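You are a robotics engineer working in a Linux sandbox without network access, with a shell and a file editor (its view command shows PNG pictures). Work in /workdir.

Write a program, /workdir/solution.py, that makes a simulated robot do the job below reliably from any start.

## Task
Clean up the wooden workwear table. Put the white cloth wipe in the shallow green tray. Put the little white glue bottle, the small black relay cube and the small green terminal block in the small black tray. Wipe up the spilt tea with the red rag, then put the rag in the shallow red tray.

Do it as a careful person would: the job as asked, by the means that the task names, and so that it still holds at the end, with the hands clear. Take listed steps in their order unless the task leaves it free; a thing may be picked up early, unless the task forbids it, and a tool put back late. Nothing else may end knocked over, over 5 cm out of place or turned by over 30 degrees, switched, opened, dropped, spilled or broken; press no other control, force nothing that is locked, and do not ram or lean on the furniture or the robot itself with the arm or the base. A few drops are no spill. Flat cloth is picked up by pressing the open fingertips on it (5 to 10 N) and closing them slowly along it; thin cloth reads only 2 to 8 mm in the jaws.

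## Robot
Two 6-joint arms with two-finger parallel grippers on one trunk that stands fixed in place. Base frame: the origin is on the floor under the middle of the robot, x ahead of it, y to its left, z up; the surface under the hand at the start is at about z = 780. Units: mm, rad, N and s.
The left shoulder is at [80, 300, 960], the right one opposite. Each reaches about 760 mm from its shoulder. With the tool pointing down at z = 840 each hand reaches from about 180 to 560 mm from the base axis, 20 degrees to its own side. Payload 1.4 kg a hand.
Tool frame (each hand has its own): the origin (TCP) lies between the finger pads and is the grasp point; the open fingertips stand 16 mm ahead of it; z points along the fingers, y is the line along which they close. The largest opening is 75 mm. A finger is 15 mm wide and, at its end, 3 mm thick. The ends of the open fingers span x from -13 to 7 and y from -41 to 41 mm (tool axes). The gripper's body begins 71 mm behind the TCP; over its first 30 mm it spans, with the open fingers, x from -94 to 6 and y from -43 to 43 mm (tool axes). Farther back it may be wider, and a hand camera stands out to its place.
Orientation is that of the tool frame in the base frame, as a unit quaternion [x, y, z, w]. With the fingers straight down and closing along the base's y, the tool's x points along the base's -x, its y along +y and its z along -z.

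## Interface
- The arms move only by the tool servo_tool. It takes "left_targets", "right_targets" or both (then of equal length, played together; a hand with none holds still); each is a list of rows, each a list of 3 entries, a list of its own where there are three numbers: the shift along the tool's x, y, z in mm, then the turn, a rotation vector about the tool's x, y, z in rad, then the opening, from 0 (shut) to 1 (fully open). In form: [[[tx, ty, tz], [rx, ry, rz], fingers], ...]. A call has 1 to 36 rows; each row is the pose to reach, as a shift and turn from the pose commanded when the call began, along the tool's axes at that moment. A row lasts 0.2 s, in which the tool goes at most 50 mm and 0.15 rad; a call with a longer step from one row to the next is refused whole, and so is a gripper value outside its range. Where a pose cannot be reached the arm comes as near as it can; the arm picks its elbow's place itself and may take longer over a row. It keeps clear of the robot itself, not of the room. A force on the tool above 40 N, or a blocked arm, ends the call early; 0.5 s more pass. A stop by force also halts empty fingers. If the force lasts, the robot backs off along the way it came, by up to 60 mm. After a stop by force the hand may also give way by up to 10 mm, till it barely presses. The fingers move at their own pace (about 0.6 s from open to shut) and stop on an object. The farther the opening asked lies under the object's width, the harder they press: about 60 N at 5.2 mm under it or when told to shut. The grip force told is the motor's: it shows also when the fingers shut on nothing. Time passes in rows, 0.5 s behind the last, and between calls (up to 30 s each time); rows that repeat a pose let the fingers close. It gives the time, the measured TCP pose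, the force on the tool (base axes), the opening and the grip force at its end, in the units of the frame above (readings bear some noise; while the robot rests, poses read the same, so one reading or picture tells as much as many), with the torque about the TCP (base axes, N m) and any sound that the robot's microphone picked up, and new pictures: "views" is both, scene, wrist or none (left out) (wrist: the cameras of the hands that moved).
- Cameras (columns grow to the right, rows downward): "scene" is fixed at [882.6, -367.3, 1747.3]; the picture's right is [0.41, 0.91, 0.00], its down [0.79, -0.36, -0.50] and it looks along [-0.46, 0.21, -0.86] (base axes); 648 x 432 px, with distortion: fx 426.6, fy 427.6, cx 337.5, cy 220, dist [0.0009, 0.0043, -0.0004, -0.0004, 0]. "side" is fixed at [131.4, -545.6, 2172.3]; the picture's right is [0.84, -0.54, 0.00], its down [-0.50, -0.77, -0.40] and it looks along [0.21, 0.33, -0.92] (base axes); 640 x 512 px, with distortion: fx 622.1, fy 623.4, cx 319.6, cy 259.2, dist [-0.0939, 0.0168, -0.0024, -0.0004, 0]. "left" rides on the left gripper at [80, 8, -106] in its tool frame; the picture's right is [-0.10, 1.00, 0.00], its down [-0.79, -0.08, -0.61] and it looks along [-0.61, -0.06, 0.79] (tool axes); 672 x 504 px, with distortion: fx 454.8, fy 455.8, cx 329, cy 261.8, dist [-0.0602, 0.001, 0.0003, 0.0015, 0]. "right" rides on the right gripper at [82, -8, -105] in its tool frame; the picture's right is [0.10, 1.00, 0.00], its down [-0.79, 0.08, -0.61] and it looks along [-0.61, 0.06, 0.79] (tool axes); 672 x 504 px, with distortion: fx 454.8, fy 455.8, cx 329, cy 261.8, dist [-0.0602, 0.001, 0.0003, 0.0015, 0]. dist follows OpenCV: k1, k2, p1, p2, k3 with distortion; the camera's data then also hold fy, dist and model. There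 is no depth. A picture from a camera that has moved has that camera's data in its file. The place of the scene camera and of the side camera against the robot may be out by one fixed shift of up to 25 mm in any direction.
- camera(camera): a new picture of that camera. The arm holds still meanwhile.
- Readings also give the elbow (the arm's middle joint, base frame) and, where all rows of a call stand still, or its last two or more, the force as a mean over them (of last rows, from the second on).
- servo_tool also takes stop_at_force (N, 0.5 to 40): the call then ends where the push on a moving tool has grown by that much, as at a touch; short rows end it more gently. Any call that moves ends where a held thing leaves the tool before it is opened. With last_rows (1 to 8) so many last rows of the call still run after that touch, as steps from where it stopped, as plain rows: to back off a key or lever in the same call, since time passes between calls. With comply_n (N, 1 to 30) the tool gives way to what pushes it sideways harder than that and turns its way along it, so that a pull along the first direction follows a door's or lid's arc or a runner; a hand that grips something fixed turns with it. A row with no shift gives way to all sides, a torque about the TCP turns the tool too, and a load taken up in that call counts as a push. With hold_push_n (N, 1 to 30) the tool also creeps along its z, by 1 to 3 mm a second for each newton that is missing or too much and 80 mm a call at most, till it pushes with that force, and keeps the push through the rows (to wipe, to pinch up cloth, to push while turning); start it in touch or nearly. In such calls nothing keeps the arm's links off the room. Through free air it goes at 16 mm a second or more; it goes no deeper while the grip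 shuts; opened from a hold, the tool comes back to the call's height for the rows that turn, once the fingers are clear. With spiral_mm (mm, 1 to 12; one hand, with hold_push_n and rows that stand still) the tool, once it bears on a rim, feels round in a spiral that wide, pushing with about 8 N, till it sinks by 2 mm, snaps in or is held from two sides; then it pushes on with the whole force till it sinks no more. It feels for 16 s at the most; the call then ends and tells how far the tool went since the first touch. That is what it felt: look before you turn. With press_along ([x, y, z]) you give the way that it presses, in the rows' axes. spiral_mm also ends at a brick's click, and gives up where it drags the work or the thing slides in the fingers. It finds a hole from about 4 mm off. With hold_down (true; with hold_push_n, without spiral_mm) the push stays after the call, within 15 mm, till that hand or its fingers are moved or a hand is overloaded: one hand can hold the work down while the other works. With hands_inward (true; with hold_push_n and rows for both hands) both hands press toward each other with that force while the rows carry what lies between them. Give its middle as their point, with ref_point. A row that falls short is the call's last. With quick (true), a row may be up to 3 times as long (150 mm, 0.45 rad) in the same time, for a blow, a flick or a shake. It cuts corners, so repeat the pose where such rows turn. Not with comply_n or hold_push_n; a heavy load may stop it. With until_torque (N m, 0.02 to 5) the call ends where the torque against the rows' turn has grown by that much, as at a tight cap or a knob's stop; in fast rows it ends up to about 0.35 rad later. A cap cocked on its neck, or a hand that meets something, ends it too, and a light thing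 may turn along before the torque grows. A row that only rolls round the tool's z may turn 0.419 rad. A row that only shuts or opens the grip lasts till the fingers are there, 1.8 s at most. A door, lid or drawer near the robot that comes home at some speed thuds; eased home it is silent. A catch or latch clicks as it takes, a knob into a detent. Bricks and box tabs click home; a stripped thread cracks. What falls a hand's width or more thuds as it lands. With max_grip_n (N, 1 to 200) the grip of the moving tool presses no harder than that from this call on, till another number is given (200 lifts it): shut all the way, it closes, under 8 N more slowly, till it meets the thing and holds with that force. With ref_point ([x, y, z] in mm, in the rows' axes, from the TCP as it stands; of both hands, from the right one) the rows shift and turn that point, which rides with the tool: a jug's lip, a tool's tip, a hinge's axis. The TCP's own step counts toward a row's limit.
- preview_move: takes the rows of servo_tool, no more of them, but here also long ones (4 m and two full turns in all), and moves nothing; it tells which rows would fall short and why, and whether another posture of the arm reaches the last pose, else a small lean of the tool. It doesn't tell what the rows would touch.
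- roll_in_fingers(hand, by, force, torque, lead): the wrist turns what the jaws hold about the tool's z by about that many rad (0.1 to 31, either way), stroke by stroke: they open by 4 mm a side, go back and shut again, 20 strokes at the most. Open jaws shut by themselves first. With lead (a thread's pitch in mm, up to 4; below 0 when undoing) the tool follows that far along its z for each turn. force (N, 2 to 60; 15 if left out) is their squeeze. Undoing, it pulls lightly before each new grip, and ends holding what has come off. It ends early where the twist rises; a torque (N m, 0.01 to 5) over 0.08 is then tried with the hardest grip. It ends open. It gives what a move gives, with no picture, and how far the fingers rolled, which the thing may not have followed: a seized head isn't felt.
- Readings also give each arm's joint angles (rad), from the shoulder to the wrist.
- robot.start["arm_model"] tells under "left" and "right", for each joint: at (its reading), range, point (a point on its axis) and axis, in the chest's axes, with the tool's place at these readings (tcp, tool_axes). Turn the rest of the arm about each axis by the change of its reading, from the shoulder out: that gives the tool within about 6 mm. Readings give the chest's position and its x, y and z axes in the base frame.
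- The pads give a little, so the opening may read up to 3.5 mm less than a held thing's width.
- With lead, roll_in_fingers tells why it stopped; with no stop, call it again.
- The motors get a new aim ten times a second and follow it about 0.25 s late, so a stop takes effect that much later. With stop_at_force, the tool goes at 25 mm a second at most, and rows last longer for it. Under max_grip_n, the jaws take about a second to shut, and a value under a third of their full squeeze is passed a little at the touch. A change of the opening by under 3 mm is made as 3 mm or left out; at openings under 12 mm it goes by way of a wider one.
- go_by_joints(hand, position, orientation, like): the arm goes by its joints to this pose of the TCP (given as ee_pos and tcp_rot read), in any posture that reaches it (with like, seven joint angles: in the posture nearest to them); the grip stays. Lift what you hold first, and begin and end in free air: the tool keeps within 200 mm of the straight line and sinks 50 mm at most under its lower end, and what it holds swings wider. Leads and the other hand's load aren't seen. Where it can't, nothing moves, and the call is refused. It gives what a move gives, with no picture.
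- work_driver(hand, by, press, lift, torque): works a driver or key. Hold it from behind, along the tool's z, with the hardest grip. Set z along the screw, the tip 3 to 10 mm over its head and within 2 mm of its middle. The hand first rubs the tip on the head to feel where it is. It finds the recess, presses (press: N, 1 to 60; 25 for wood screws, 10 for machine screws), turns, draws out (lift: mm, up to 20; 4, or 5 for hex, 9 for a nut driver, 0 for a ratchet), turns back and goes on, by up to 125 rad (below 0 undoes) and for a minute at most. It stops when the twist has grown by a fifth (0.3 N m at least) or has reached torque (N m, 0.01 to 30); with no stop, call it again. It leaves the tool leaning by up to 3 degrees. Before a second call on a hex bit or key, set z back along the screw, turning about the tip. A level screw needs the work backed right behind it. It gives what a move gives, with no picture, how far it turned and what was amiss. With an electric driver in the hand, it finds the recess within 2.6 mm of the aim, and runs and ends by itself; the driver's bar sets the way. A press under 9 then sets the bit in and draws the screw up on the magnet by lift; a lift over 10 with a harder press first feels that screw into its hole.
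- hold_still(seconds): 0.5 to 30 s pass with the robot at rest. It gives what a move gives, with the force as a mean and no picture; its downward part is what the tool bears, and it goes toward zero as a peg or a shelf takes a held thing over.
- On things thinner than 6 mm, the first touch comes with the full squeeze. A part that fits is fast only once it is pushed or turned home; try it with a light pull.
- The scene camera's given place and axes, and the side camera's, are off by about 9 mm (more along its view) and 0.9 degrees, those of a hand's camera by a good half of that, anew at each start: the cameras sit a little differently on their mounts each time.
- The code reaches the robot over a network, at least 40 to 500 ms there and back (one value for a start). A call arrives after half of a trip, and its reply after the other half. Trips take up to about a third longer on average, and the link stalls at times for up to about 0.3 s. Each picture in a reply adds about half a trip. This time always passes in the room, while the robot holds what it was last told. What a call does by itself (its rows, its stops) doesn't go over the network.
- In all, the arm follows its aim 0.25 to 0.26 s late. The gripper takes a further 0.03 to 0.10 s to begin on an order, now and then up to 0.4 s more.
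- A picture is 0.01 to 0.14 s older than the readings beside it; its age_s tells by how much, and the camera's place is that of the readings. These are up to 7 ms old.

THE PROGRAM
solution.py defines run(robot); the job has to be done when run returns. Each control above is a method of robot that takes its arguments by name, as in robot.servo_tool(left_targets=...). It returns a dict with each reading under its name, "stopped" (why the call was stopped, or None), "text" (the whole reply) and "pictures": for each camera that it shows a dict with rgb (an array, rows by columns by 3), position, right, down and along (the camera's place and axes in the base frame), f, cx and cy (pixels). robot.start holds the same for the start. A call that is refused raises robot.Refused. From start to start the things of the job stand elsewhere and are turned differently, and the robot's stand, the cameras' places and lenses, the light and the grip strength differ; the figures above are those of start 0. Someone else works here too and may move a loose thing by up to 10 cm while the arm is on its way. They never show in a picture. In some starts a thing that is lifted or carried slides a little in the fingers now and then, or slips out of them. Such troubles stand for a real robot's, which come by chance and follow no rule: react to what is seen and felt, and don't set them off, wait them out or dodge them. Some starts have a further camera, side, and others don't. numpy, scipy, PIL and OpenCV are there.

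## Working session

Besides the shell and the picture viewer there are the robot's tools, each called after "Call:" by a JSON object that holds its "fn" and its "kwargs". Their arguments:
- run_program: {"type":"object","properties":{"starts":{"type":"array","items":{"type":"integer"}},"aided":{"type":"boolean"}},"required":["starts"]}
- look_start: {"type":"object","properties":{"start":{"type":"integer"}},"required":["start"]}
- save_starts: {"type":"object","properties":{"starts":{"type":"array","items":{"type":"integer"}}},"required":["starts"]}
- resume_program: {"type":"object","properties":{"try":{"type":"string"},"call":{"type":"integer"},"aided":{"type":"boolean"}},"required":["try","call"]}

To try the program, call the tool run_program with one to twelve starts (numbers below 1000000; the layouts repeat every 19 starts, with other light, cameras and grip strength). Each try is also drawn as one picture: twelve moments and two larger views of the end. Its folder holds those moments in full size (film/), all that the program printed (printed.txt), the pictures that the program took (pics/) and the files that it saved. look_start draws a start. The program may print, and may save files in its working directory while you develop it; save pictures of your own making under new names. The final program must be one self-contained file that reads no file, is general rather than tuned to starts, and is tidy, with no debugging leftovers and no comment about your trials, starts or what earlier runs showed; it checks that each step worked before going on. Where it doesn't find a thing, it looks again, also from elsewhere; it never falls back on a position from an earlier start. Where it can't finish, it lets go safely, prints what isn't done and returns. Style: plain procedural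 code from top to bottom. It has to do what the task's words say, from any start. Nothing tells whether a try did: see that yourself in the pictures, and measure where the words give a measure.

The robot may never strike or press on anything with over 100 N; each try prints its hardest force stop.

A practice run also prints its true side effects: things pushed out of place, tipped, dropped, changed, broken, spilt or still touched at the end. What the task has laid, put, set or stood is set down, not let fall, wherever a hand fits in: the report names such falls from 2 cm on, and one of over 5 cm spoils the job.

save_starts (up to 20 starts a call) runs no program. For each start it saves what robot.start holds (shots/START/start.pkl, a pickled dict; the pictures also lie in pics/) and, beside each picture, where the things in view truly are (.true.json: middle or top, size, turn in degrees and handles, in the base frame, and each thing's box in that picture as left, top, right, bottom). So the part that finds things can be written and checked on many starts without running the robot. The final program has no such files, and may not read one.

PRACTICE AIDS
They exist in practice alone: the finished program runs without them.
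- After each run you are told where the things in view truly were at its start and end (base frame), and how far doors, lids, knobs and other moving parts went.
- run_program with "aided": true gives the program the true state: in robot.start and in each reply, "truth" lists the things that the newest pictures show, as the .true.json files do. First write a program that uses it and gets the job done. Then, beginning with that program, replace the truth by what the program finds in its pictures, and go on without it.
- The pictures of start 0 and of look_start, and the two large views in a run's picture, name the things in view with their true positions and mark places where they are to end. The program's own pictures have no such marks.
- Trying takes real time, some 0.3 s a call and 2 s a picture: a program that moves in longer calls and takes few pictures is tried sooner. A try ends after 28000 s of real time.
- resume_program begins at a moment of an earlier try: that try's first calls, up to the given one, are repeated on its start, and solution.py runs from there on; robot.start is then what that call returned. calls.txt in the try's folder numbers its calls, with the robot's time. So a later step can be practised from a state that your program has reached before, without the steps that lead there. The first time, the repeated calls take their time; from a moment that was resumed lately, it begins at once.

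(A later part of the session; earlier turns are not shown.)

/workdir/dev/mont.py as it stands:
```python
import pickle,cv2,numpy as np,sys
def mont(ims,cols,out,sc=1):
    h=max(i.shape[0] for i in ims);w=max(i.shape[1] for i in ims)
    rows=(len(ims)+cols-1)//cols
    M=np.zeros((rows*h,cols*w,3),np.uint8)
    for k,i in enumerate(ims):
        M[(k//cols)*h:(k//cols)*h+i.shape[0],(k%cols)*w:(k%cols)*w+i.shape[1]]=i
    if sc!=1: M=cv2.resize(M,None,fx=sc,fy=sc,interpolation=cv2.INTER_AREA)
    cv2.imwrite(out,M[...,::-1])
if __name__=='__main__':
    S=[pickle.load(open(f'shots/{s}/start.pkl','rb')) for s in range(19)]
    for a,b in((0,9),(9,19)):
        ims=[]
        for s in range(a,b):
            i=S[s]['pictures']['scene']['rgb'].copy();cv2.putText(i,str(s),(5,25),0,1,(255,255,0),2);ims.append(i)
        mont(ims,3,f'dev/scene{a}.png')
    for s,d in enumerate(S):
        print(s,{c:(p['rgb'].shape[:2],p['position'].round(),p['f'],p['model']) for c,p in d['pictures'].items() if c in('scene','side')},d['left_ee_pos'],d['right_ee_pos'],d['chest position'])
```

View /workdir/dev/scene0.png

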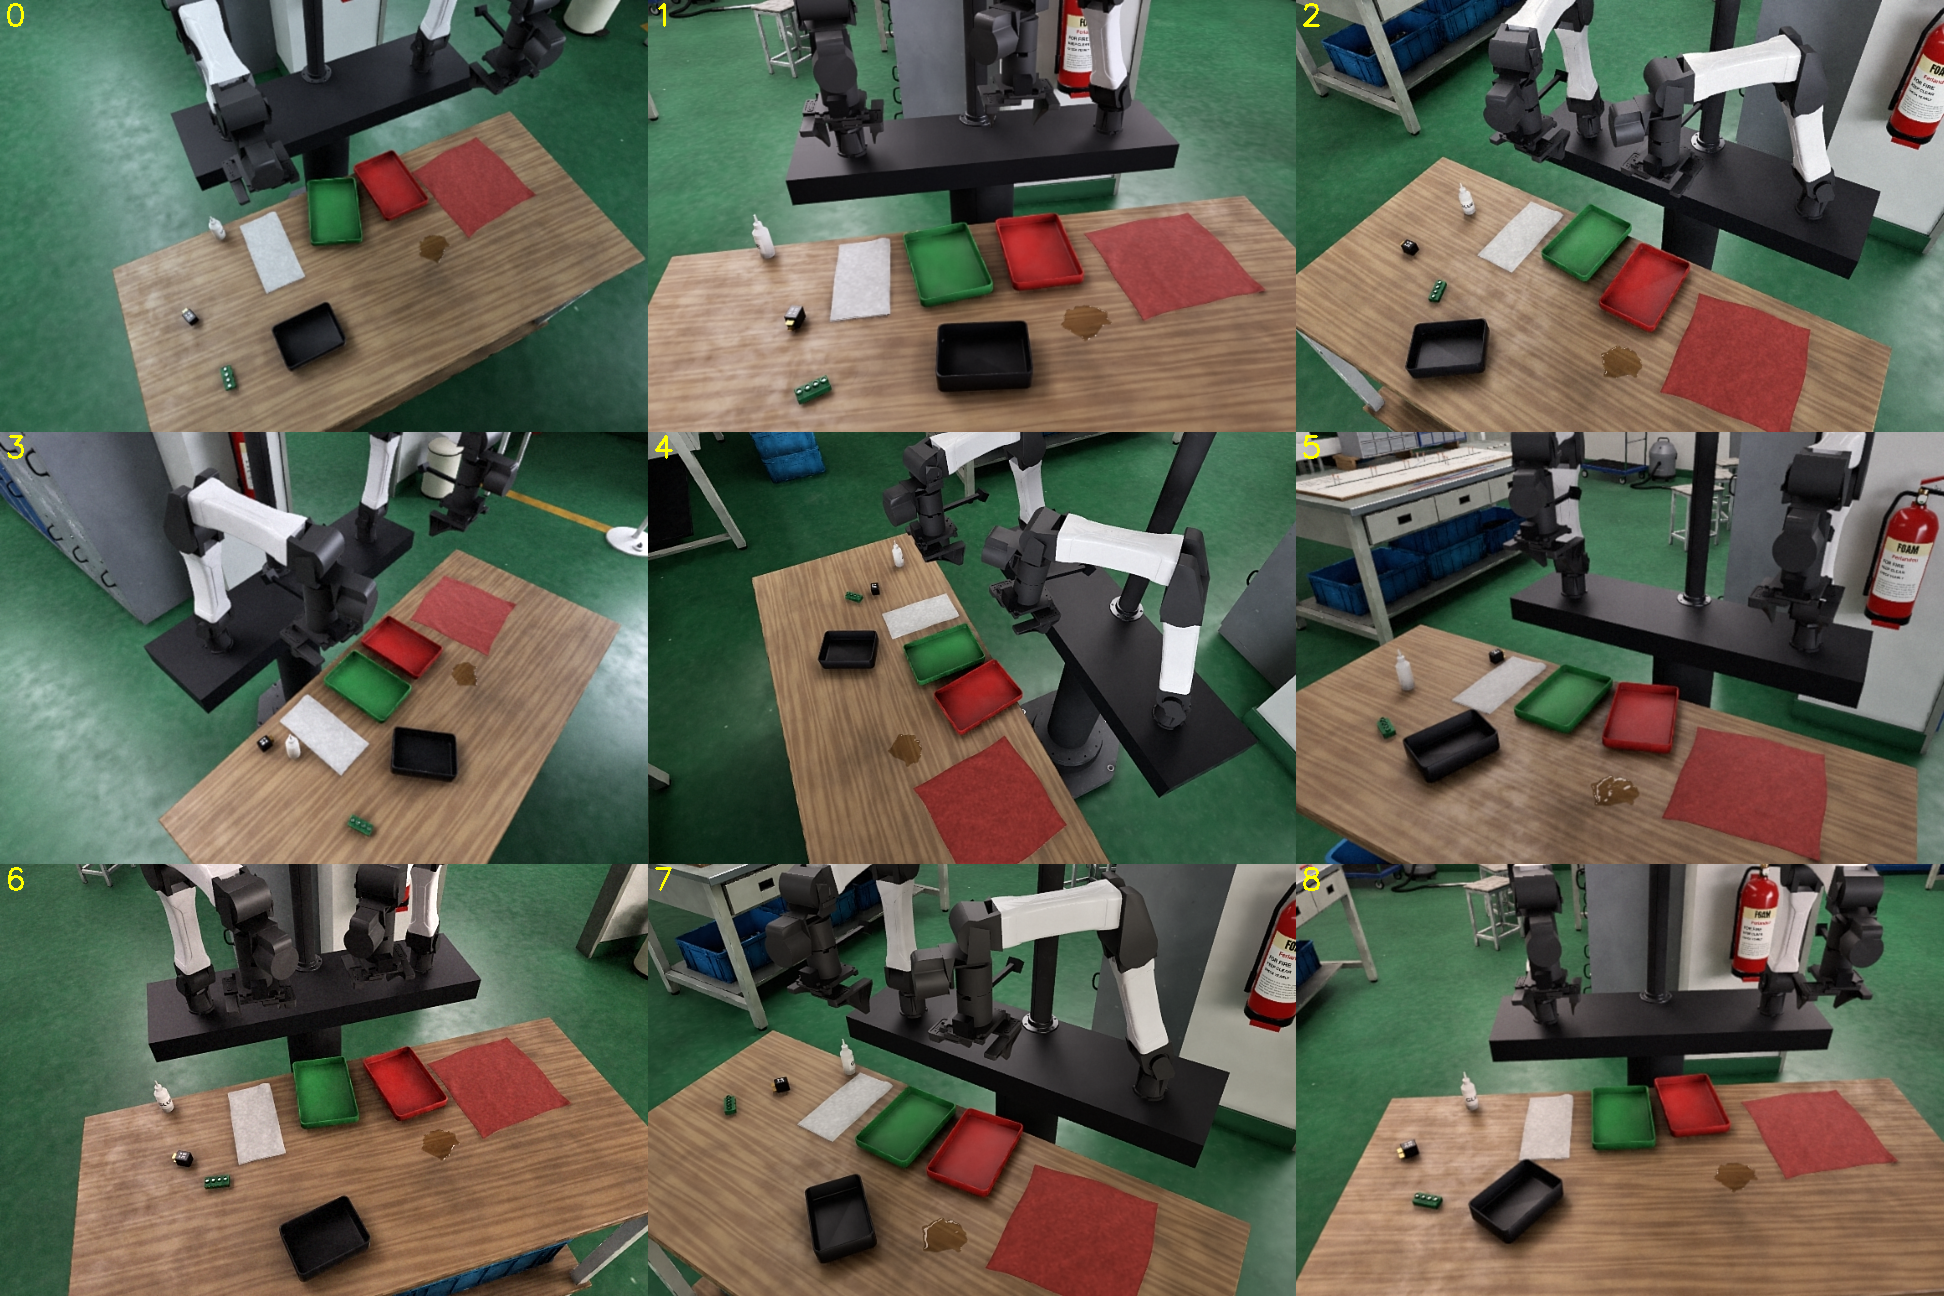

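View /workdir/dev/scene9.png

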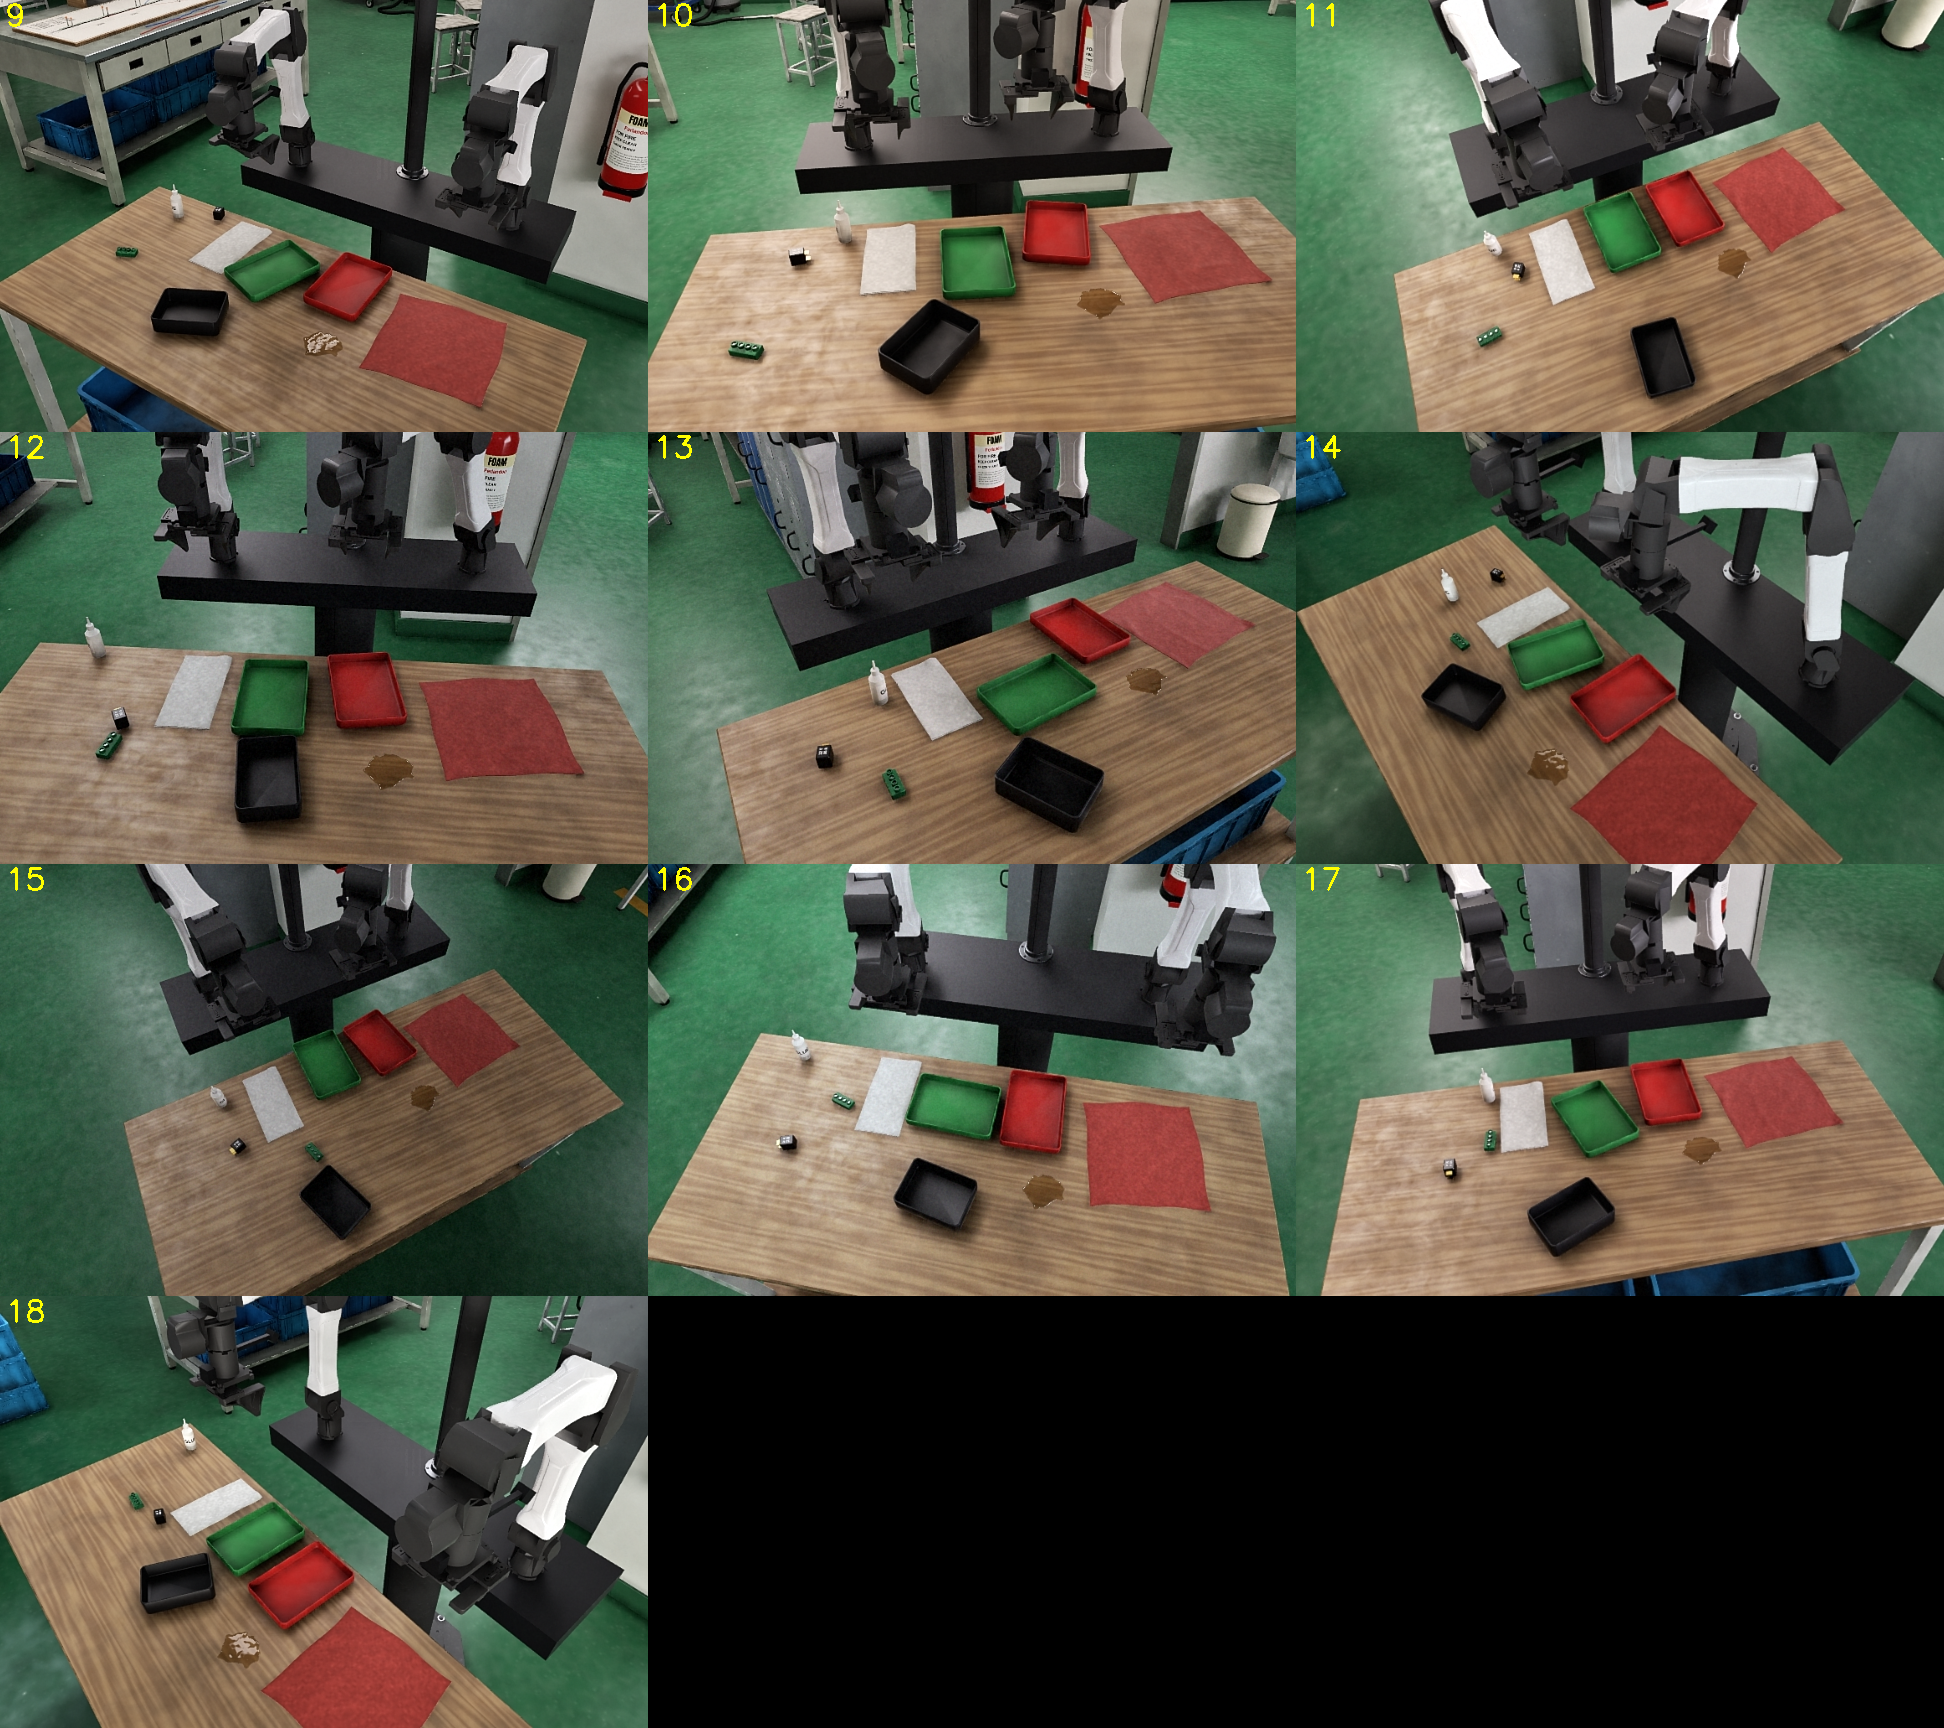

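```bash
cd /workdir; cat > dev/m2.py <<'E'
import sys; sys.path.insert(0,'dev')
from mont import *
S=[pickle.load(open(f'shots/{s}/start.pkl','rb')) for s in range(19)]
mont([S[s]['pictures']['side']['rgb'] for s in (1,3,5,9,13,15)],3,'dev/side.png')
mont([S[s]['pictures'][c]['rgb'] for c in ('left','right') for s in (1,5,15)],3,'dev/hand.png')
for s in range(19):
    print(s,[(c,p['f'],p['cx'],p['cy'],p['dist'].tolist()) for c,p in S[s]['pictures'].items() if c in('left',)])
    d=S[s]
    from scipy.spatial.transform import Rotation as Ro
    for h in('left','right'):
        R=Ro.from_quat(d[h+'_tcp_rot']).as_matrix();p=d['pictures'][h]
        print('    ',h,(R.T@(p['position']-d[h+'_ee_pos'])).round(1),(R.T@p['along']).round(3),(R.T@p['right']).round(3))
E
python3 dev/m2.py | head -30
cat > dev/kin.py <<'E'
import numpy as np,pickle
from scipy.spatial.transform import Rotation as Ro
from scipy.optimize import least_squares
d=pickle.load(open('shots/0/start.pkl','rb'))
M=d['arm_model']
def fk(h,q):
    m=M[h];R=np.eye(3);t=np.zeros(3)
    for i in range(7):
        a=np.array(m['axis'][i]);p=np.array(m['point'][i])
        r=Ro.from_rotvec(a*(q[i]-m['at'][i])).as_matrix()
        t=t+R@(p-r@p);R=R@r
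    return R@np.array(m['tcp'])+t+[0,0,960],R@np.array(m['tool_axes']).T
def ik(h,p,R):
    m=M[h];idx=[0,1,3,4,5,6];rg=np.array(m['range'])[idx]
    def full(x):
        q=np.zeros(7);q[idx]=x;return q
    def f(x):
        P,Q=fk(h,full(x));return np.r_[P-p,200*Ro.from_matrix(Q@R.T).as_rotvec()]
    r=least_squares(f,np.array(m['at'])[idx],bounds=(rg[:,0],rg[:,1]))
    return r.x,np.linalg.norm(r.fun)
D=np.diag([-1.,1,-1])
if __name__=='__main__':
    for z in (796,840,900,950):
      for roll in (0,45,90):
        out=[]
        for tilt in (0,10,20,30,40,50):
            R=Ro.from_euler('y',-tilt,degrees=True).as_matrix()@D@Ro.from_euler('z',roll,degrees=True).as_matrix()
            lo,hi=400,900
            while hi-lo>4:
                x=(lo+hi)/2
                q,e=ik('right',np.array([x,-300,z]),R)
                if e<1 and q[2]<2.85: lo=x
                else: hi=x
            out.append(int(lo-60))
        print(z,roll,out,q.round(2))
E
python3 dev/kin.py
```

```text
0 [('left', 454.8, 329.0, 261.8, [-0.0602, 0.001, 0.0003, 0.0015, 0.0])]
     left [  79.9    7.7 -107. ] [-0.608 -0.06   0.792] [-0.097  0.995  0.   ]
     right [  82.    -8.  -103.7] [-0.608  0.059  0.792] [0.099 0.995 0.002]
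1 [('left', 454.8, 329.0, 261.8, [-0.0602, 0.001, 0.0003, 0.0015, 0.0])]
     left [  79.5    7.4 -107. ] [-0.608 -0.059  0.792] [-0.097  0.995  0.   ]
     right [  79.6   -7.8 -105.3] [-0.608  0.059  0.792] [0.097 0.995 0.   ]
2 [('left', 454.8, 329.0, 261.8, [-0.0602, 0.001, 0.0003, 0.0015, 0.0])]
     left [  79.8    8.1 -106.9] [-0.61  -0.061  0.79 ] [-0.097  0.995  0.002]
     right [  79.5   -8.1 -105.7] [-0.609  0.061  0.791] [ 0.099  0.995 -0.   ]
3 [('left', 454.8, 329.0, 261.8, [-0.0602, 0.001, 0.0003, 0.0015, 0.0])]
     left [  80.     8.5 -106.7] [-0.608 -0.061  0.792] [-0.098  0.995  0.001]
     right [  79.4   -7.7 -105.7] [-0.607  0.06   0.792] [ 0.098  0.995 -0.001]
4 [('left', 454.8, 329.0, 261.8, [-0.0602, 0.001, 0.0003, 0.0015, 0.0])]
     left [  79.6    7.5 -106.6] [-0.609 -0.059  0.791] [-0.097  0.995 -0.001]
     right [  79.6   -7.8 -105.4] [-0.61   0.058  0.791] [0.097 0.995 0.002]
5 [('left', 454.8, 329.0, 261.8, [-0.0602, 0.001, 0.0003, 0.0015, 0.0])]
     left [  79.5    7.3 -107. ] [-0.61 -0.06  0.79] [-0.096  0.995  0.001]
     right [  79.7   -7.9 -105.6] [-0.609  0.059  0.791] [0.098 0.995 0.001]
6 [('left', 454.8, 329.0, 261.8, [-0.0602, 0.001, 0.0003, 0.0015, 0.0])]
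     left [  78.9    8.  -106.7] [-0.608 -0.059  0.791] [-0.097  0.995 -0.   ]
     right [  79.5   -7.8 -105.4] [-0.608  0.061  0.791] [ 0.097  0.995 -0.002]
7 [('left', 454.8, 329.0, 261.8, [-0.0602, 0.001, 0.0003, 0.0015, 0.0])]
     left [  79.5    7.9 -106.8] [-0.608 -0.06   0.791] [-0.097  0.995  0.   ]
     right [  79.4   -7.8 -105.6] [-0.608  0.058  0.791] [0.098 0.995 0.002]
8 [('left', 454.8, 329.0, 261.8, [-0.0602, 0.001, 0.0003, 0.0015, 0.0])]
     left [  79.1    8.1 -106.7] [-0.609 -0.06   0.791] [-0.097  0.995  0.   ]
     right [  79.5   -8.  -105.2] [-0.611  0.061  0.79 ] [ 0.099  0.995 -0.   ]
9 [('left', 454.8, 329.0, 261.8, [-0.0602, 0.001, 0.0003, 0.0015, 0.0])]
     left [  79.7    8.  -106.6] [-0.61  -0.058  0.79 ] [-0.098  0.995 -0.002]
     right [  79.6   -7.8 -105. ] [-0.611  0.061  0.789] [ 0.098  0.995 -0.001]
796 0 [484, 527, 570, 613, 652, 691] [-0.    1.53  0.24  0.49  1.57  0.  ]
796 45 [496, 539, 582, 625, 664, 699] [-0.05  1.55  0.24  0.47  1.53  0.75]
796 90 [527, 570, 613, 652, 687, 718] [-0.07  1.59  0.24  0.44  1.51  1.52]
840 0 [476, 519, 562, 605, 648, 687] [-0.    1.44  0.24  0.59  1.57  0.  ]
840 45 [488, 531, 574, 617, 660, 695] [-0.05  1.41  0.34  0.52  1.53  0.75]
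840 90 [519, 562, 605, 644, 683, 715] [-0.07  1.51  0.24  0.52  1.51  1.52]
900 0 [453, 500, 543, 590, 632, 675] [-0.    1.32  0.24  0.7   1.57  0.  ]
900 45 [465, 511, 558, 601, 644, 683] [-0.05  1.34  0.24  0.68  1.53  0.75]
900 90 [496, 543, 590, 632, 672, 711] [-0.08  1.39  0.24  0.64  1.51  1.52]
950 0 [418, 476, 523, 570, 617, 660] [-0.    1.22  0.24  0.8   1.57  0.  ]
950 45 [429, 488, 535, 582, 629, 672] [-0.06  1.24  0.24  0.79  1.53  0.75]
950 90 [461, 523, 570, 613, 656, 699] [-0.08  1.29  0.24  0.72  1.51  1.53]
```

View /workdir/dev/side.png

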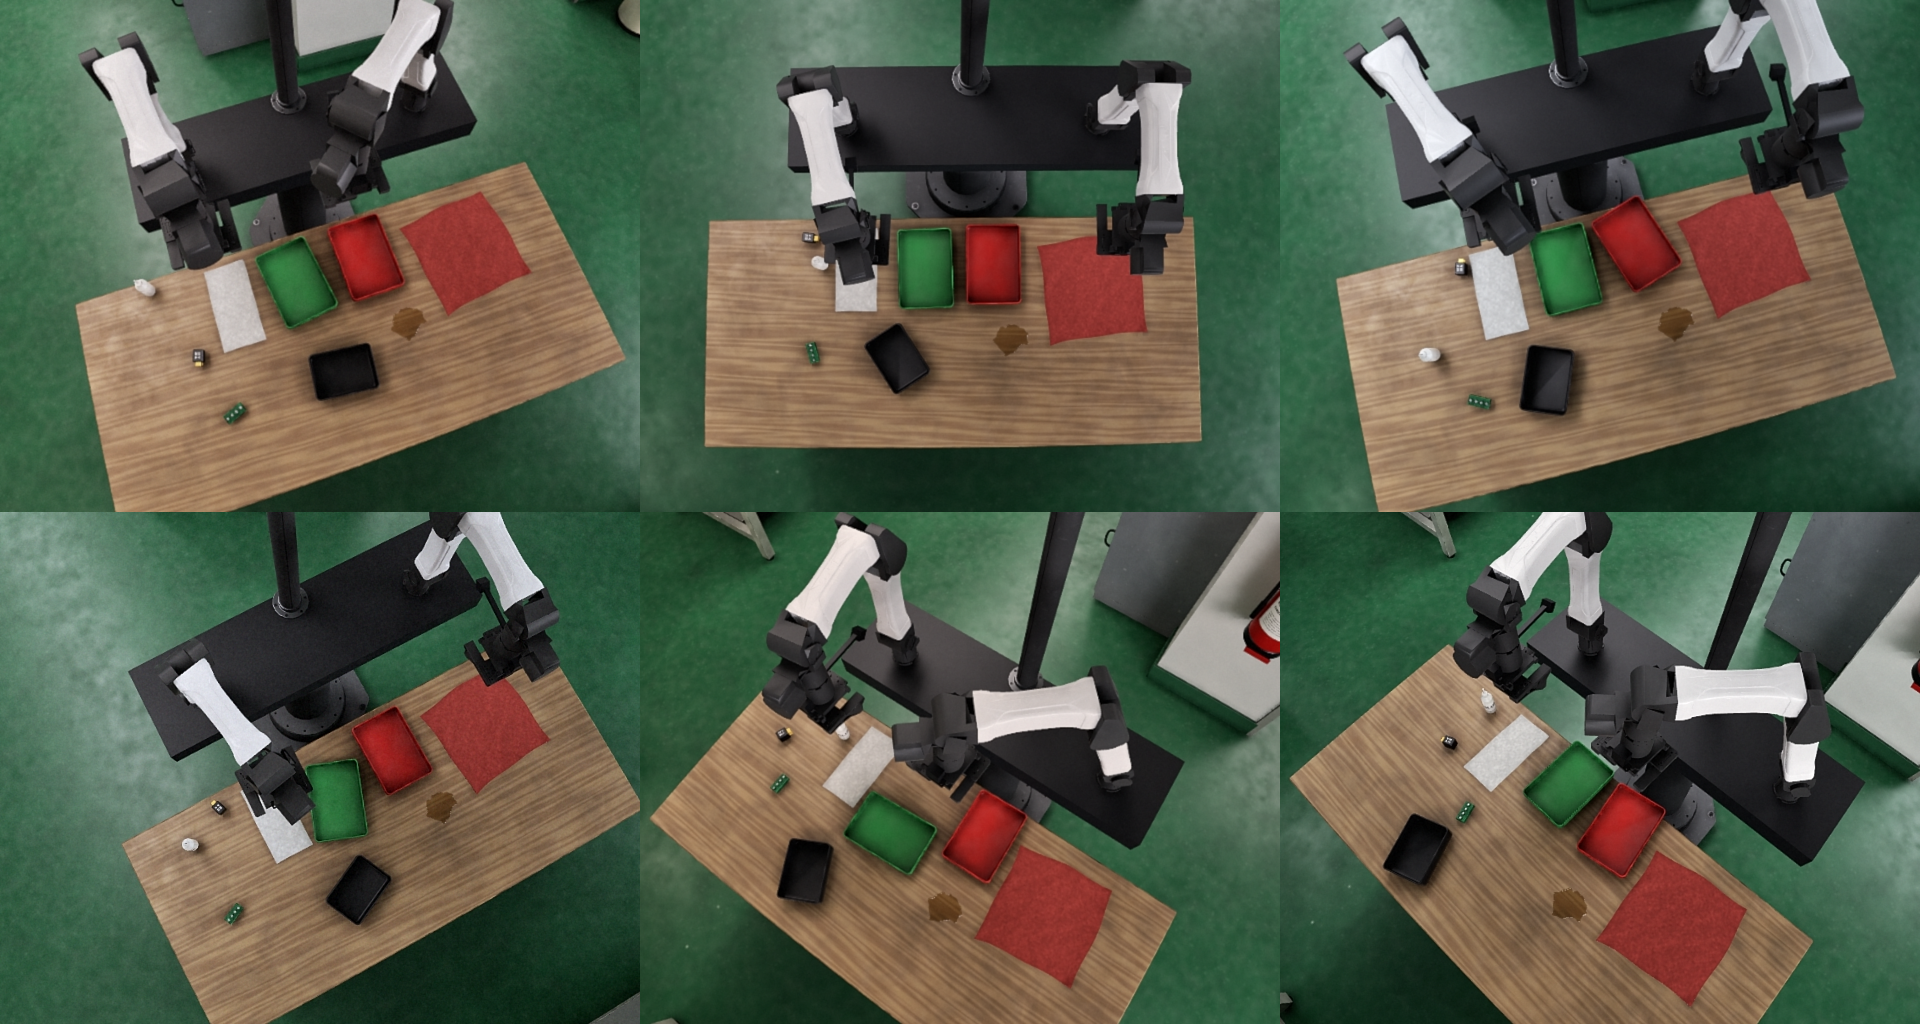

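View /workdir/dev/hand.png

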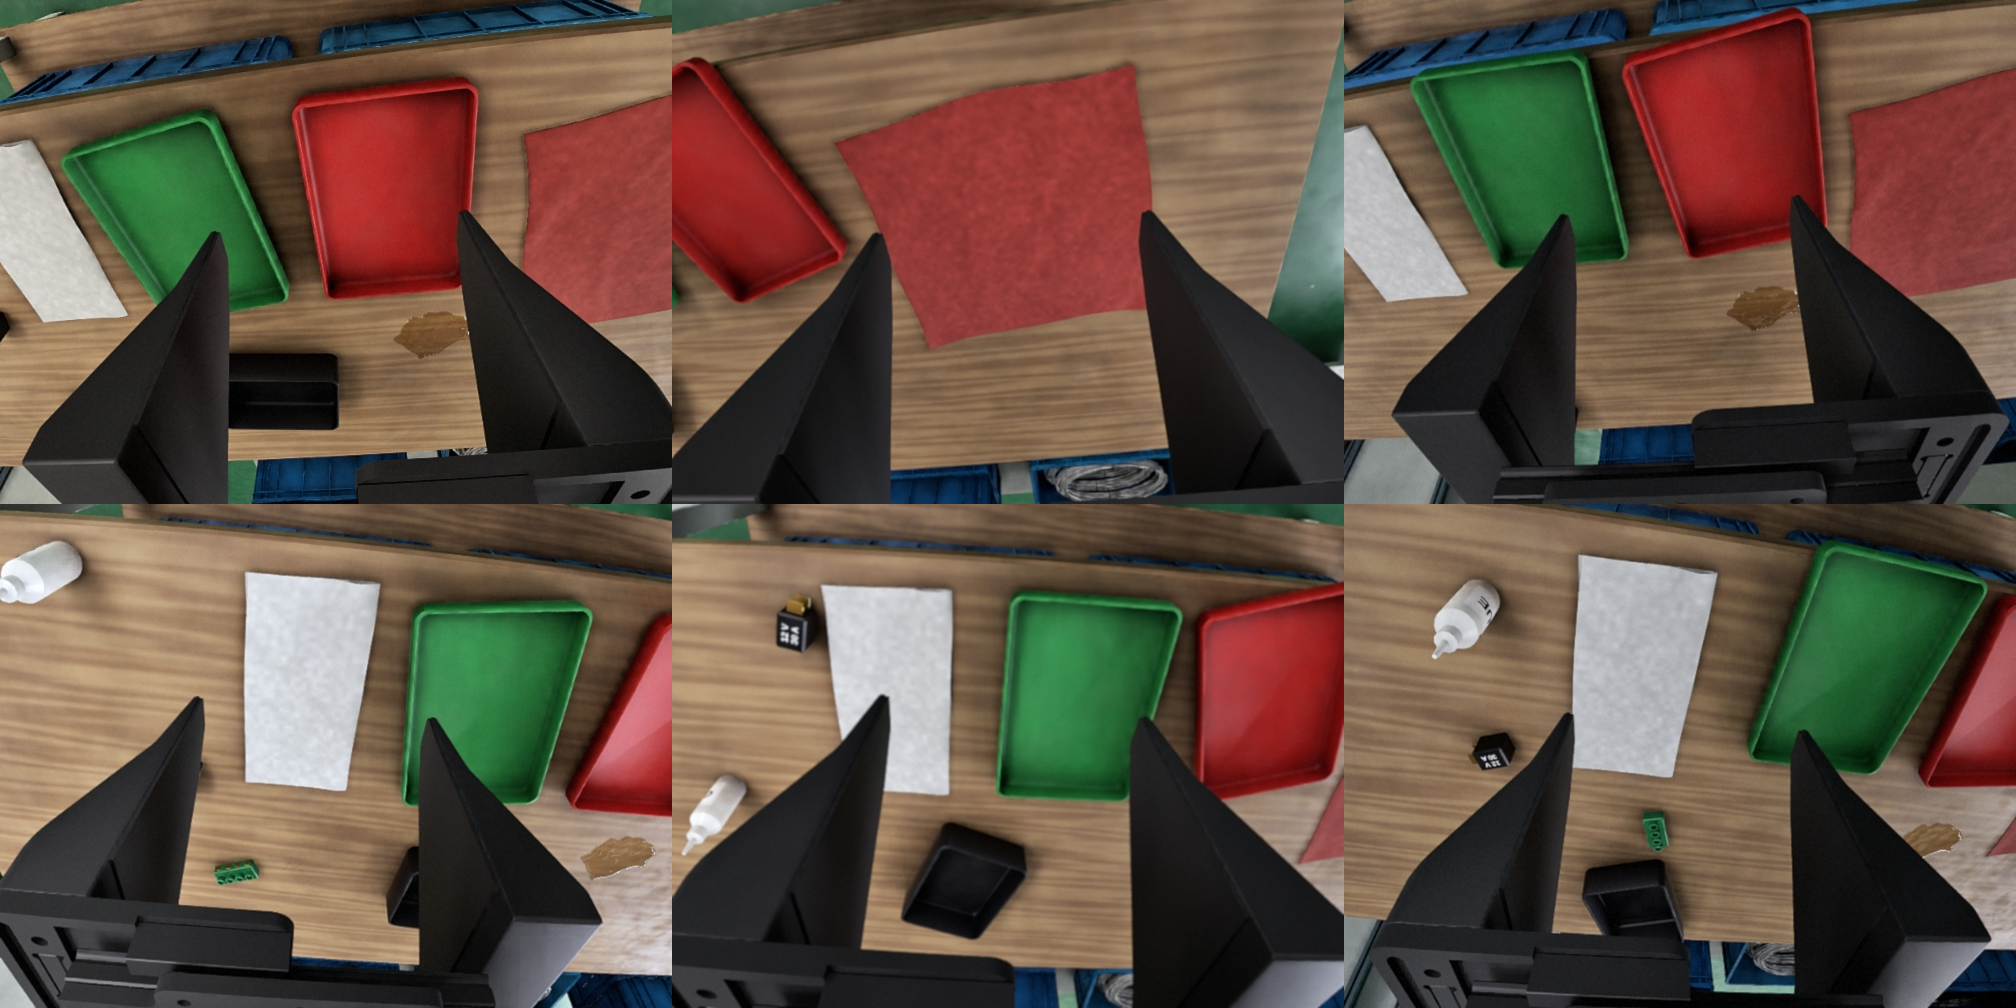

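```bash
cd /workdir; cat > dev/truepose.py <<'E'
import numpy as np,pickle,json,cv2,itertools
from scipy.spatial.transform import Rotation as Ro
from scipy.optimize import least_squares
def camR(p): return np.array([p['right'],p['down'],p['along']]).T
def proj(p,X,C=None,R=None,dist=True):
    if C is None: C=np.array(p['position']);R=camR(p)
    Y=(np.asarray(X,float)-C)@R
    x,y=Y[:,0]/Y[:,2],Y[:,1]/Y[:,2]
    if dist:
        k1,k2,p1,p2,k3=p['dist'];r2=np.minimum(x*x+y*y,4);g=1+k1*r2+k2*r2*r2
        x,y=x*g+2*p1*x*y+p2*(r2+2*x*x),y*g+p1*(r2+2*y*y)+2*p2*x*y
    return np.c_[p['f']*x+p['cx'],p['fy']*y+p['cy']]
def corners(t):
    R=Ro.from_euler('z',t['yaw'],degrees=True).as_matrix()
    return np.array(t['centre'])+(np.array(list(itertools.product((-.5,.5),repeat=3)))*t['size'])@R.T
def fit(p,things,shape,verbose=False):
    C0=np.array(p['position']);R0=camR(p);H,W=shape
    T=[t for t in things if 'box' in t and 'size' in t and 'centre' in t and t.get('tilt',0)==0 and 'bottle' not in t['name']]
    def f(x):
        C=C0+x[:3];R=Ro.from_rotvec(x[3:]/100).as_matrix()@R0;r=[]
        for t in T:
            u=proj(p,corners(t),C,R);b=np.r_[u.min(0),u.max(0)];B=np.array(t['box'])
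            ok=(B>0)&(B<np.array([W,H,W,H])-1)
            r+=list((b-B)[ok])
        return np.r_[r,x[:3]/100,x[3:]/50]
    r=least_squares(f,np.zeros(6),loss='soft_l1')
    if verbose: print(r.fun.round(1))
    cov=np.linalg.inv(r.jac.T@r.jac)
    return r.x[:3],r.x[3:]/100,len(r.fun)-6,np.sqrt(np.mean(r.fun[:-6]**2)) if len(r.fun)>6 else 0,np.sqrt(np.diag(cov))
if __name__=='__main__':
  for c in ('right','left','scene'):
    for s in range(19):
        d=pickle.load(open(f'shots/{s}/start.pkl','rb'));p=d['pictures'][c]
        th=json.load(open(f'shots/{s}/pics/000_{c}.true.json'))['things']
        dc,dr,n,rms,sd=fit(p,th,p['rgb'].shape[:2],s==1)
        if n>=10: print(c,s,dc.round(1),np.degrees(dr).round(1),n,round(rms,2),sd.round(1))
E
python3 dev/truepose.py
```

```text
right 0 [ 16.7 -22.8  17.1] [3.9 3.4 2.2] 13 2.16 [2.6 2.9 1.5 0.5 0.6 0.3]
[-1.300e+00 -4.600e+00  1.169e+02  7.100e+00 -2.970e+01 -5.600e+00
  1.100e+00  2.310e+01  7.000e-01 -1.800e+00  1.300e+00  5.000e-01
 -4.600e+00 -5.000e-01 -5.000e-01 -1.200e+00  1.400e+00  4.000e-01
  4.000e-01 -1.000e-01  1.000e-01  1.000e-01 -1.000e-01 -0.000e+00
 -0.000e+00]
right 1 [-13.6  12.    5.4] [-1.9 -1.3 -0.8] 19 28.3 [5.1 4.5 5.1 0.7 1.4 0.7]
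right 2 [-6.6 -5.3  6.5] [-0.5  0.7 -0.5] 18 3.82 [5.8 4.6 4.5 0.8 1.6 0.6]
right 3 [ 1.1 10.9  8.9] [-1.3 -1.  -2.7] 15 3.03 [2.1 4.3 3.3 1.  0.7 0.4]
right 4 [-3.7  8.5 10.1] [-1.2  1.1  1.2] 15 3.64 [2.8 5.2 2.5 0.9 0.7 0.6]
right 5 [ 6.5 -7.1  0.3] [ 0.6  1.6 -1.7] 15 2.92 [1.9 8.3 2.4 1.8 0.6 0.6]
right 6 [-0.1 12.3 -5.4] [-1.9 -1.4 -2.6] 15 2.43 [2.8 5.  2.6 0.9 0.8 0.5]
right 7 [-18.   10.  -13.6] [ 0.8 -2.1 -0.7] 19 26.9 [4.4 3.8 2.7 0.7 1.3 0.4]
right 8 [-3.3  4.7 -5.9] [ 0.8 -2.8 -1.2] 17 13.12 [2.4 3.7 2.5 0.6 0.7 0.4]
right 9 [ 3.5  5.4 13.1] [-1.2  3.9 -1.5] 19 6.13 [2.6 6.8 5.9 1.1 1.1 0.5]
right 10 [ -1.  -34.4  13. ] [1.5 2.1 3.2] 19 20.45 [3.7 8.  4.  1.5 1.3 0.8]
right 11 [-18.8  -6.2   1.7] [-3.3 -0.5  1.8] 18 13.37 [1.9 6.6 4.9 1.3 0.8 0.7]
right 12 [-12.6  -4.1  11.8] [0.2 0.6 1.1] 11 11.28 [3.1 7.3 5.7 1.3 1.1 0.8]
right 13 [ -1.7 -74.  -22.4] [ 7.7 -2.6  2.5] 18 39.08 [ 5.  19.   9.3  3.5  1.1  2.3]
right 14 [ -5.4 -10.9  -0.7] [ 0.5 -2.4  4.4] 19 2.75 [1.9 4.6 2.4 0.9 0.6 0.5]
right 15 [-19.8  -6.9  -0.4] [ 1.5 -4.   2.5] 19 2.57 [4.3 6.6 2.9 1.2 1.  0.8]
right 16 [ 0.9 -6.8  2.8] [0.5 0.1 2.8] 19 12.51 [3.3 4.9 2.8 0.8 1.  0.5]
right 17 [ 12.1 -11.    3. ] [-2.   1.7  1. ] 15 24.44 [2.  6.2 2.8 1.5 0.5 0.5]
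right 18 [-10.2  -7.  -13. ] [-1.3 -4.9  3.7] 19 10.54 [4.6 6.7 3.7 1.1 1.2 0.9]
[-18.4  -2.5   0.   -0.2  -0.1   1.    0.4   1.4   0.3  -1.3   0.7  -0.7
  -3.5   3.4  12.4  -0.1  -0.1   0.   -0.   -0.   -0. ]
left 1 [-9.5 -9.   2.2] [-0.  -0.6 -1.2] 15 5.93 [2.1 2.7 2.9 0.6 0.7 0.4]
left 2 [-6.5 12.9 -6.3] [ 0.1 -0.2 -2.7] 12 22.57 [4.1 5.5 3.6 1.4 1.2 0.9]
left 4 [-31.4 -19.1  -0.1] [-2.8 -4.5  2.1] 14 0.95 [3.8 2.8 3.8 0.5 1.2 0.3]
left 6 [-1.9 -2.4 -6.5] [ 3.3  0.3 -1.7] 15 22.54 [2.2 2.1 1.9 0.5 0.6 0.2]
left 7 [ -7.  -18.5  -0.3] [ 1.8 -0.9  3. ] 11 23.09 [2.4 4.2 3.6 1.4 0.6 0.6]
left 10 [-19.5  -5.4 -15.6] [ 1.9 -4.5 -3.4] 14 21.81 [ 4.5 10.9  6.5  1.7  1.2  2.2]
left 11 [-7.6 -4.4 -1.7] [ 1.3 -2.2 -1. ] 11 13.52 [2.2 5.2 2.7 1.6 0.5 0.4]
left 12 [ 3.1  5.9 17.8] [ 2.1  3.8 -3.5] 19 7.96 [5.  2.9 4.9 0.6 1.5 0.3]
left 13 [-26.8  -1.3  -5.5] [-1.3 -3.  -2.2] 15 15.92 [2.7 2.8 2.4 0.6 0.6 0.4]
left 14 [-22.3 -17.6  -5.5] [-2.9 -5.3  1.9] 16 24.05 [3.  2.9 2.2 0.8 0.9 0.3]
left 15 [-36.3 -12.9  -7.9] [ 0.1 -7.9 -2. ] 14 34.3 [4.5 2.7 3.3 0.6 1.4 0.6]
left 17 [-26.2  -1.5 -14.4] [ 4.1 -5.2 -0.4] 14 30.51 [3.2 7.3 2.8 2.  0.9 0.8]
scene 0 [-23.7 -16.   19.4] [-0.  -2.4 -1.3] 20 1.08 [27.4 17.6 13.   1.7  2.8  0.6]
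[-0.3 -0.6 -0.1  0.1  0.1  0.2  1.4 -1.4 -0.7 -3.3  0.6  0.9 -1.5 -0.
  0.4  1.8 -1.1 -0.6  0.9  3.3  0.1  0.1 -0.1 -0.   0.1 -0. ]
scene 1 [ 13.4  11.8 -12.2] [-0.8  1.7 -0.1] 20 1.34 [5.5 6.9 7.1 0.7 0.9 0.5]
scene 2 [ 33.7  -4.4 -10.4] [ 0.3  1.8 -1. ] 20 1.17 [14.2 10.9 11.5  1.   1.3  0.7]
scene 3 [10.9 -3.  14.6] [-0.4  1.6  0.5] 20 1.12 [17.3 11.1 10.2  1.3  2.   0.6]
scene 4 [45.   6.7  3. ] [-0.2  2.2 -0.8] 20 0.93 [21.5 14.1 18.8  1.8  1.9  0.9]
scene 5 [34.7  4.8 -8.5] [-0.3  1.6 -0.4] 20 1.35 [8.1 8.8 9.1 0.8 0.8 0.7]
scene 6 [-16.3   2.2  20.1] [-0.2 -0.1 -0. ] 20 1.31 [17.5 12.1 14.1  1.2  2.1  0.6]
scene 7 [13.8  3.4 -5.2] [-0.2  0.8 -0.7] 20 1.45 [ 9.2  7.  11.1  0.8  1.1  0.5]
scene 8 [15.4  2.3  0.6] [ 0.5  0.9 -0.7] 20 1.57 [10.7 15.6 13.6  1.1  1.6  1.1]
scene 9 [16.8 -3.4 -5.1] [-0.3  0.4  0. ] 20 1.15 [11.9 10.9 12.1  0.8  1.1  0.6]
scene 10 [  9.8 -22.9  -7.3] [-0.   0.4 -0.8] 20 1.8 [ 5.8 13.2  8.1  0.9  0.9  1. ]
scene 11 [ 8.7 -8.5 -5.6] [-0.7  1.2  0. ] 20 1.26 [26.8 16.2 15.1  1.5  2.9  0.6]
scene 12 [9.9 6.8 3.1] [ 1.6  0.  -0.4] 20 0.93 [6.6 7.  8.9 0.7 1.  0.5]
scene 13 [-12.   -7.9   0.4] [-1.4  0.5  0.3] 20 1.87 [9.1 7.3 8.4 0.8 1.3 0.6]
scene 14 [15.1 21.5  4.4] [-0.1  0.3  0.6] 20 1.49 [17.4 10.6 10.7  1.2  1.6  0.7]
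scene 15 [-12.7 -18.2  31.1] [-0.7 -2.5 -0.5] 20 1.32 [31.6 21.5 16.   2.2  3.4  0.6]
scene 16 [ 46.  -22.7 -22.9] [0.7 2.  0. ] 20 1.43 [17.8 20.3 16.1  1.8  2.1  0.9]
scene 17 [ 21.   34.8 -10.4] [-0.8  1.2  0. ] 20 1.43 [13.6 21.4 16.6  1.4  1.5  1. ]
scene 18 [ 38.8  -2.5 -12.9] [-0.7  2.  -1.1] 20 1.19 [15.   9.6 14.6  1.3  1.4  0.8]
```

```bash
cd /workdir; cat > dev/exlib.py <<'E'
import numpy as np,pickle,time,cv2
from scipy.spatial.transform import Rotation as Ro
np.set_printoptions(precision=1,suppress=True,linewidth=200)
DOWN=np.diag([-1.,1,-1])
AX={'left':np.array([60.,300]),'right':np.array([60.,-300])}
G={'log':[]}
def ori(yaw,pitch=0,side=0):
    return Ro.from_euler('ZYX',[yaw,-pitch,side],degrees=True).as_matrix()@DOWN
def az(h,p): return np.degrees(np.arctan2(p[1]-AX[h][1],p[0]-AX[h][0]))
def meas(h): r=G['r']; return np.array(r[h+'_ee_pos']),Ro.from_quat(r[h+'_tcp_rot']).as_matrix()
def init(robot):
    G['robot']=robot;G['r']=robot.start
    G['cmd']={h:meas(h) for h in AX};G['grip']={h:min(1,robot.start[h+'_finger_gap']/74.9) for h in AX}
    note('start',robot.start)
def note(tag,r):
    G['log'].append((tag,{k:v for k,v in r.items()},dict(G['cmd'])))
def save(): pickle.dump(G['log'],open('log.pkl','wb'))
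def show(h,tag=''):
    r=G['r'];p,R=meas(h);c,C=G['cmd'][h]
    print(f"{tag:14s} t={r['t']:.1f} pos",p,'err',p-c,np.degrees(Ro.from_matrix(R@C.T).as_rotvec()),'F',r[h+'_ft_force'],'gap',r[h+'_finger_gap'],r[h+'_finger_force'],'stop',r['stopped'])
def move(h,p=None,R=None,grip=None,step=30,hold=0,n=None,tag='',**kw):
    p0,R0=G['cmd'][h]
    p=p0 if p is None else np.array(p,float);R=R0 if R is None else R
    rv=Ro.from_matrix(R0.T@R).as_rotvec();d=R0.T@(p-p0)
    g0=G['grip'][h];g=g0 if grip is None else grip
    if n is None: n=int(max(1,np.ceil(np.linalg.norm(d)/step),np.ceil(np.linalg.norm(rv)/0.12)))
    rows=[[(d*(i+1)/n).tolist(),(rv*(i+1)/n).tolist(),float(g0+(g-g0)*(i+1)/n)] for i in range(n)]
    rows+=[rows[-1]]*hold
    r=G['robot'].servo_tool(**{h+'_targets':rows},**kw)
    G['r']=r;G['cmd'][h]=(p,R);G['grip'][h]=g
    note(tag,r);show(h,tag)
    if r['stopped'] or 'hold_push_n' in kw:
        print('   TEXT',[l for l in r['text'].split('\n') if not l.startswith(('left_','right_','chest'))])
        G['cmd'][h]=meas(h)
    return r
def cam(c,tag=''):
    r=G['robot'].camera(camera=c);note(tag,r);return r
def truth(r=None):
    r=r or G['robot'].start
    return r.get('truth')
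E
cat dev/exlib.py > solution.py; cat >> solution.py <<'E'
def run(robot):
    init(robot)
    print(type(robot.start['truth']),str(robot.start['truth'])[:3000])
    T={'wipe':(400,-332),'bottle':(303,-432),'relay':(483,-557),'block':(643,-523),'black':(641,-332),'green':(369,-142)}
    h='right'
    t0=time.time()
    try:
        r=move(h,[400,-332,900],ori(0),views='wrist',tag='wipe900');print(r['text']);print(r.keys())
        move(h,[400,-332,830],ori(0),views='wrist',tag='wipe830')
        move(h,grip=0.5,n=3,hold=2,views='wrist',tag='g.5')
        move(h,grip=0,n=3,hold=2,views='wrist',tag='g0')
        move(h,grip=1,n=3,hold=2,tag='g1')
        for d in ([3,0,0],[3,0,0],[3,0,0],[-3,0,0],[-3,0,0],[-3,0,0],[-3,0,0],[0,3,0],[0,3,0],[0,3,0],[0,-3,0],[0,-3,0],[0,-3,0],[0,0,3],[0,0,3],[0,0,3],[0,0,-3],[0,0,-3],[0,0,-3]):
            move(h,G['cmd'][h][0]+d,tag=str(d))
        move(h,[400,-332,950],tag='up')
        for name,pit,zs in (('bottle',0,(960,920)),('relay',20,(900,850)),('block',40,(900,850)),('black',35,(930,880))):
            p=T[name]
            move(h,[p[0],p[1],zs[0]],ori(az(h,p),pit),views='both',tag=name)
            move(h,[p[0],p[1],zs[1]],views='wrist',tag=name)
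            move(h,[p[0],p[1],zs[0]],tag=name)
        move(h,[400,-332,900],ori(0),views='wrist',tag='wipe900')
        move(h,[400,-332,825],tag='wipe')
        move(h,[400,-332,780],step=4,stop_at_force=5,views='wrist',tag='touch')
        move(h,n=5,hold_push_n=7,tag='push')
        move(h,grip=0,n=12,hold=3,hold_push_n=7,views='both',tag='pinch')
        move(h,[400,-332,860],step=15,views='both',tag='lift')
        move(h,[400,-332,940],step=15,views='both',tag='lift')
        cam('side')
        move(h,[369,-142,940],ori(-21),step=15,views='both',tag='over')
        move(h,[369,-142,812],step=10,views='both',tag='down')
        move(h,grip=0.7,n=5,hold=1,tag='open')
        move(h,[369,-142,950],step=15,views='both',tag='up')
        move(h,[300,-350,1000],ori(0),grip=1,views='both',tag='home')
    finally:
        save();print('real',time.time()-t0)
E
```

```text
(no output)
```

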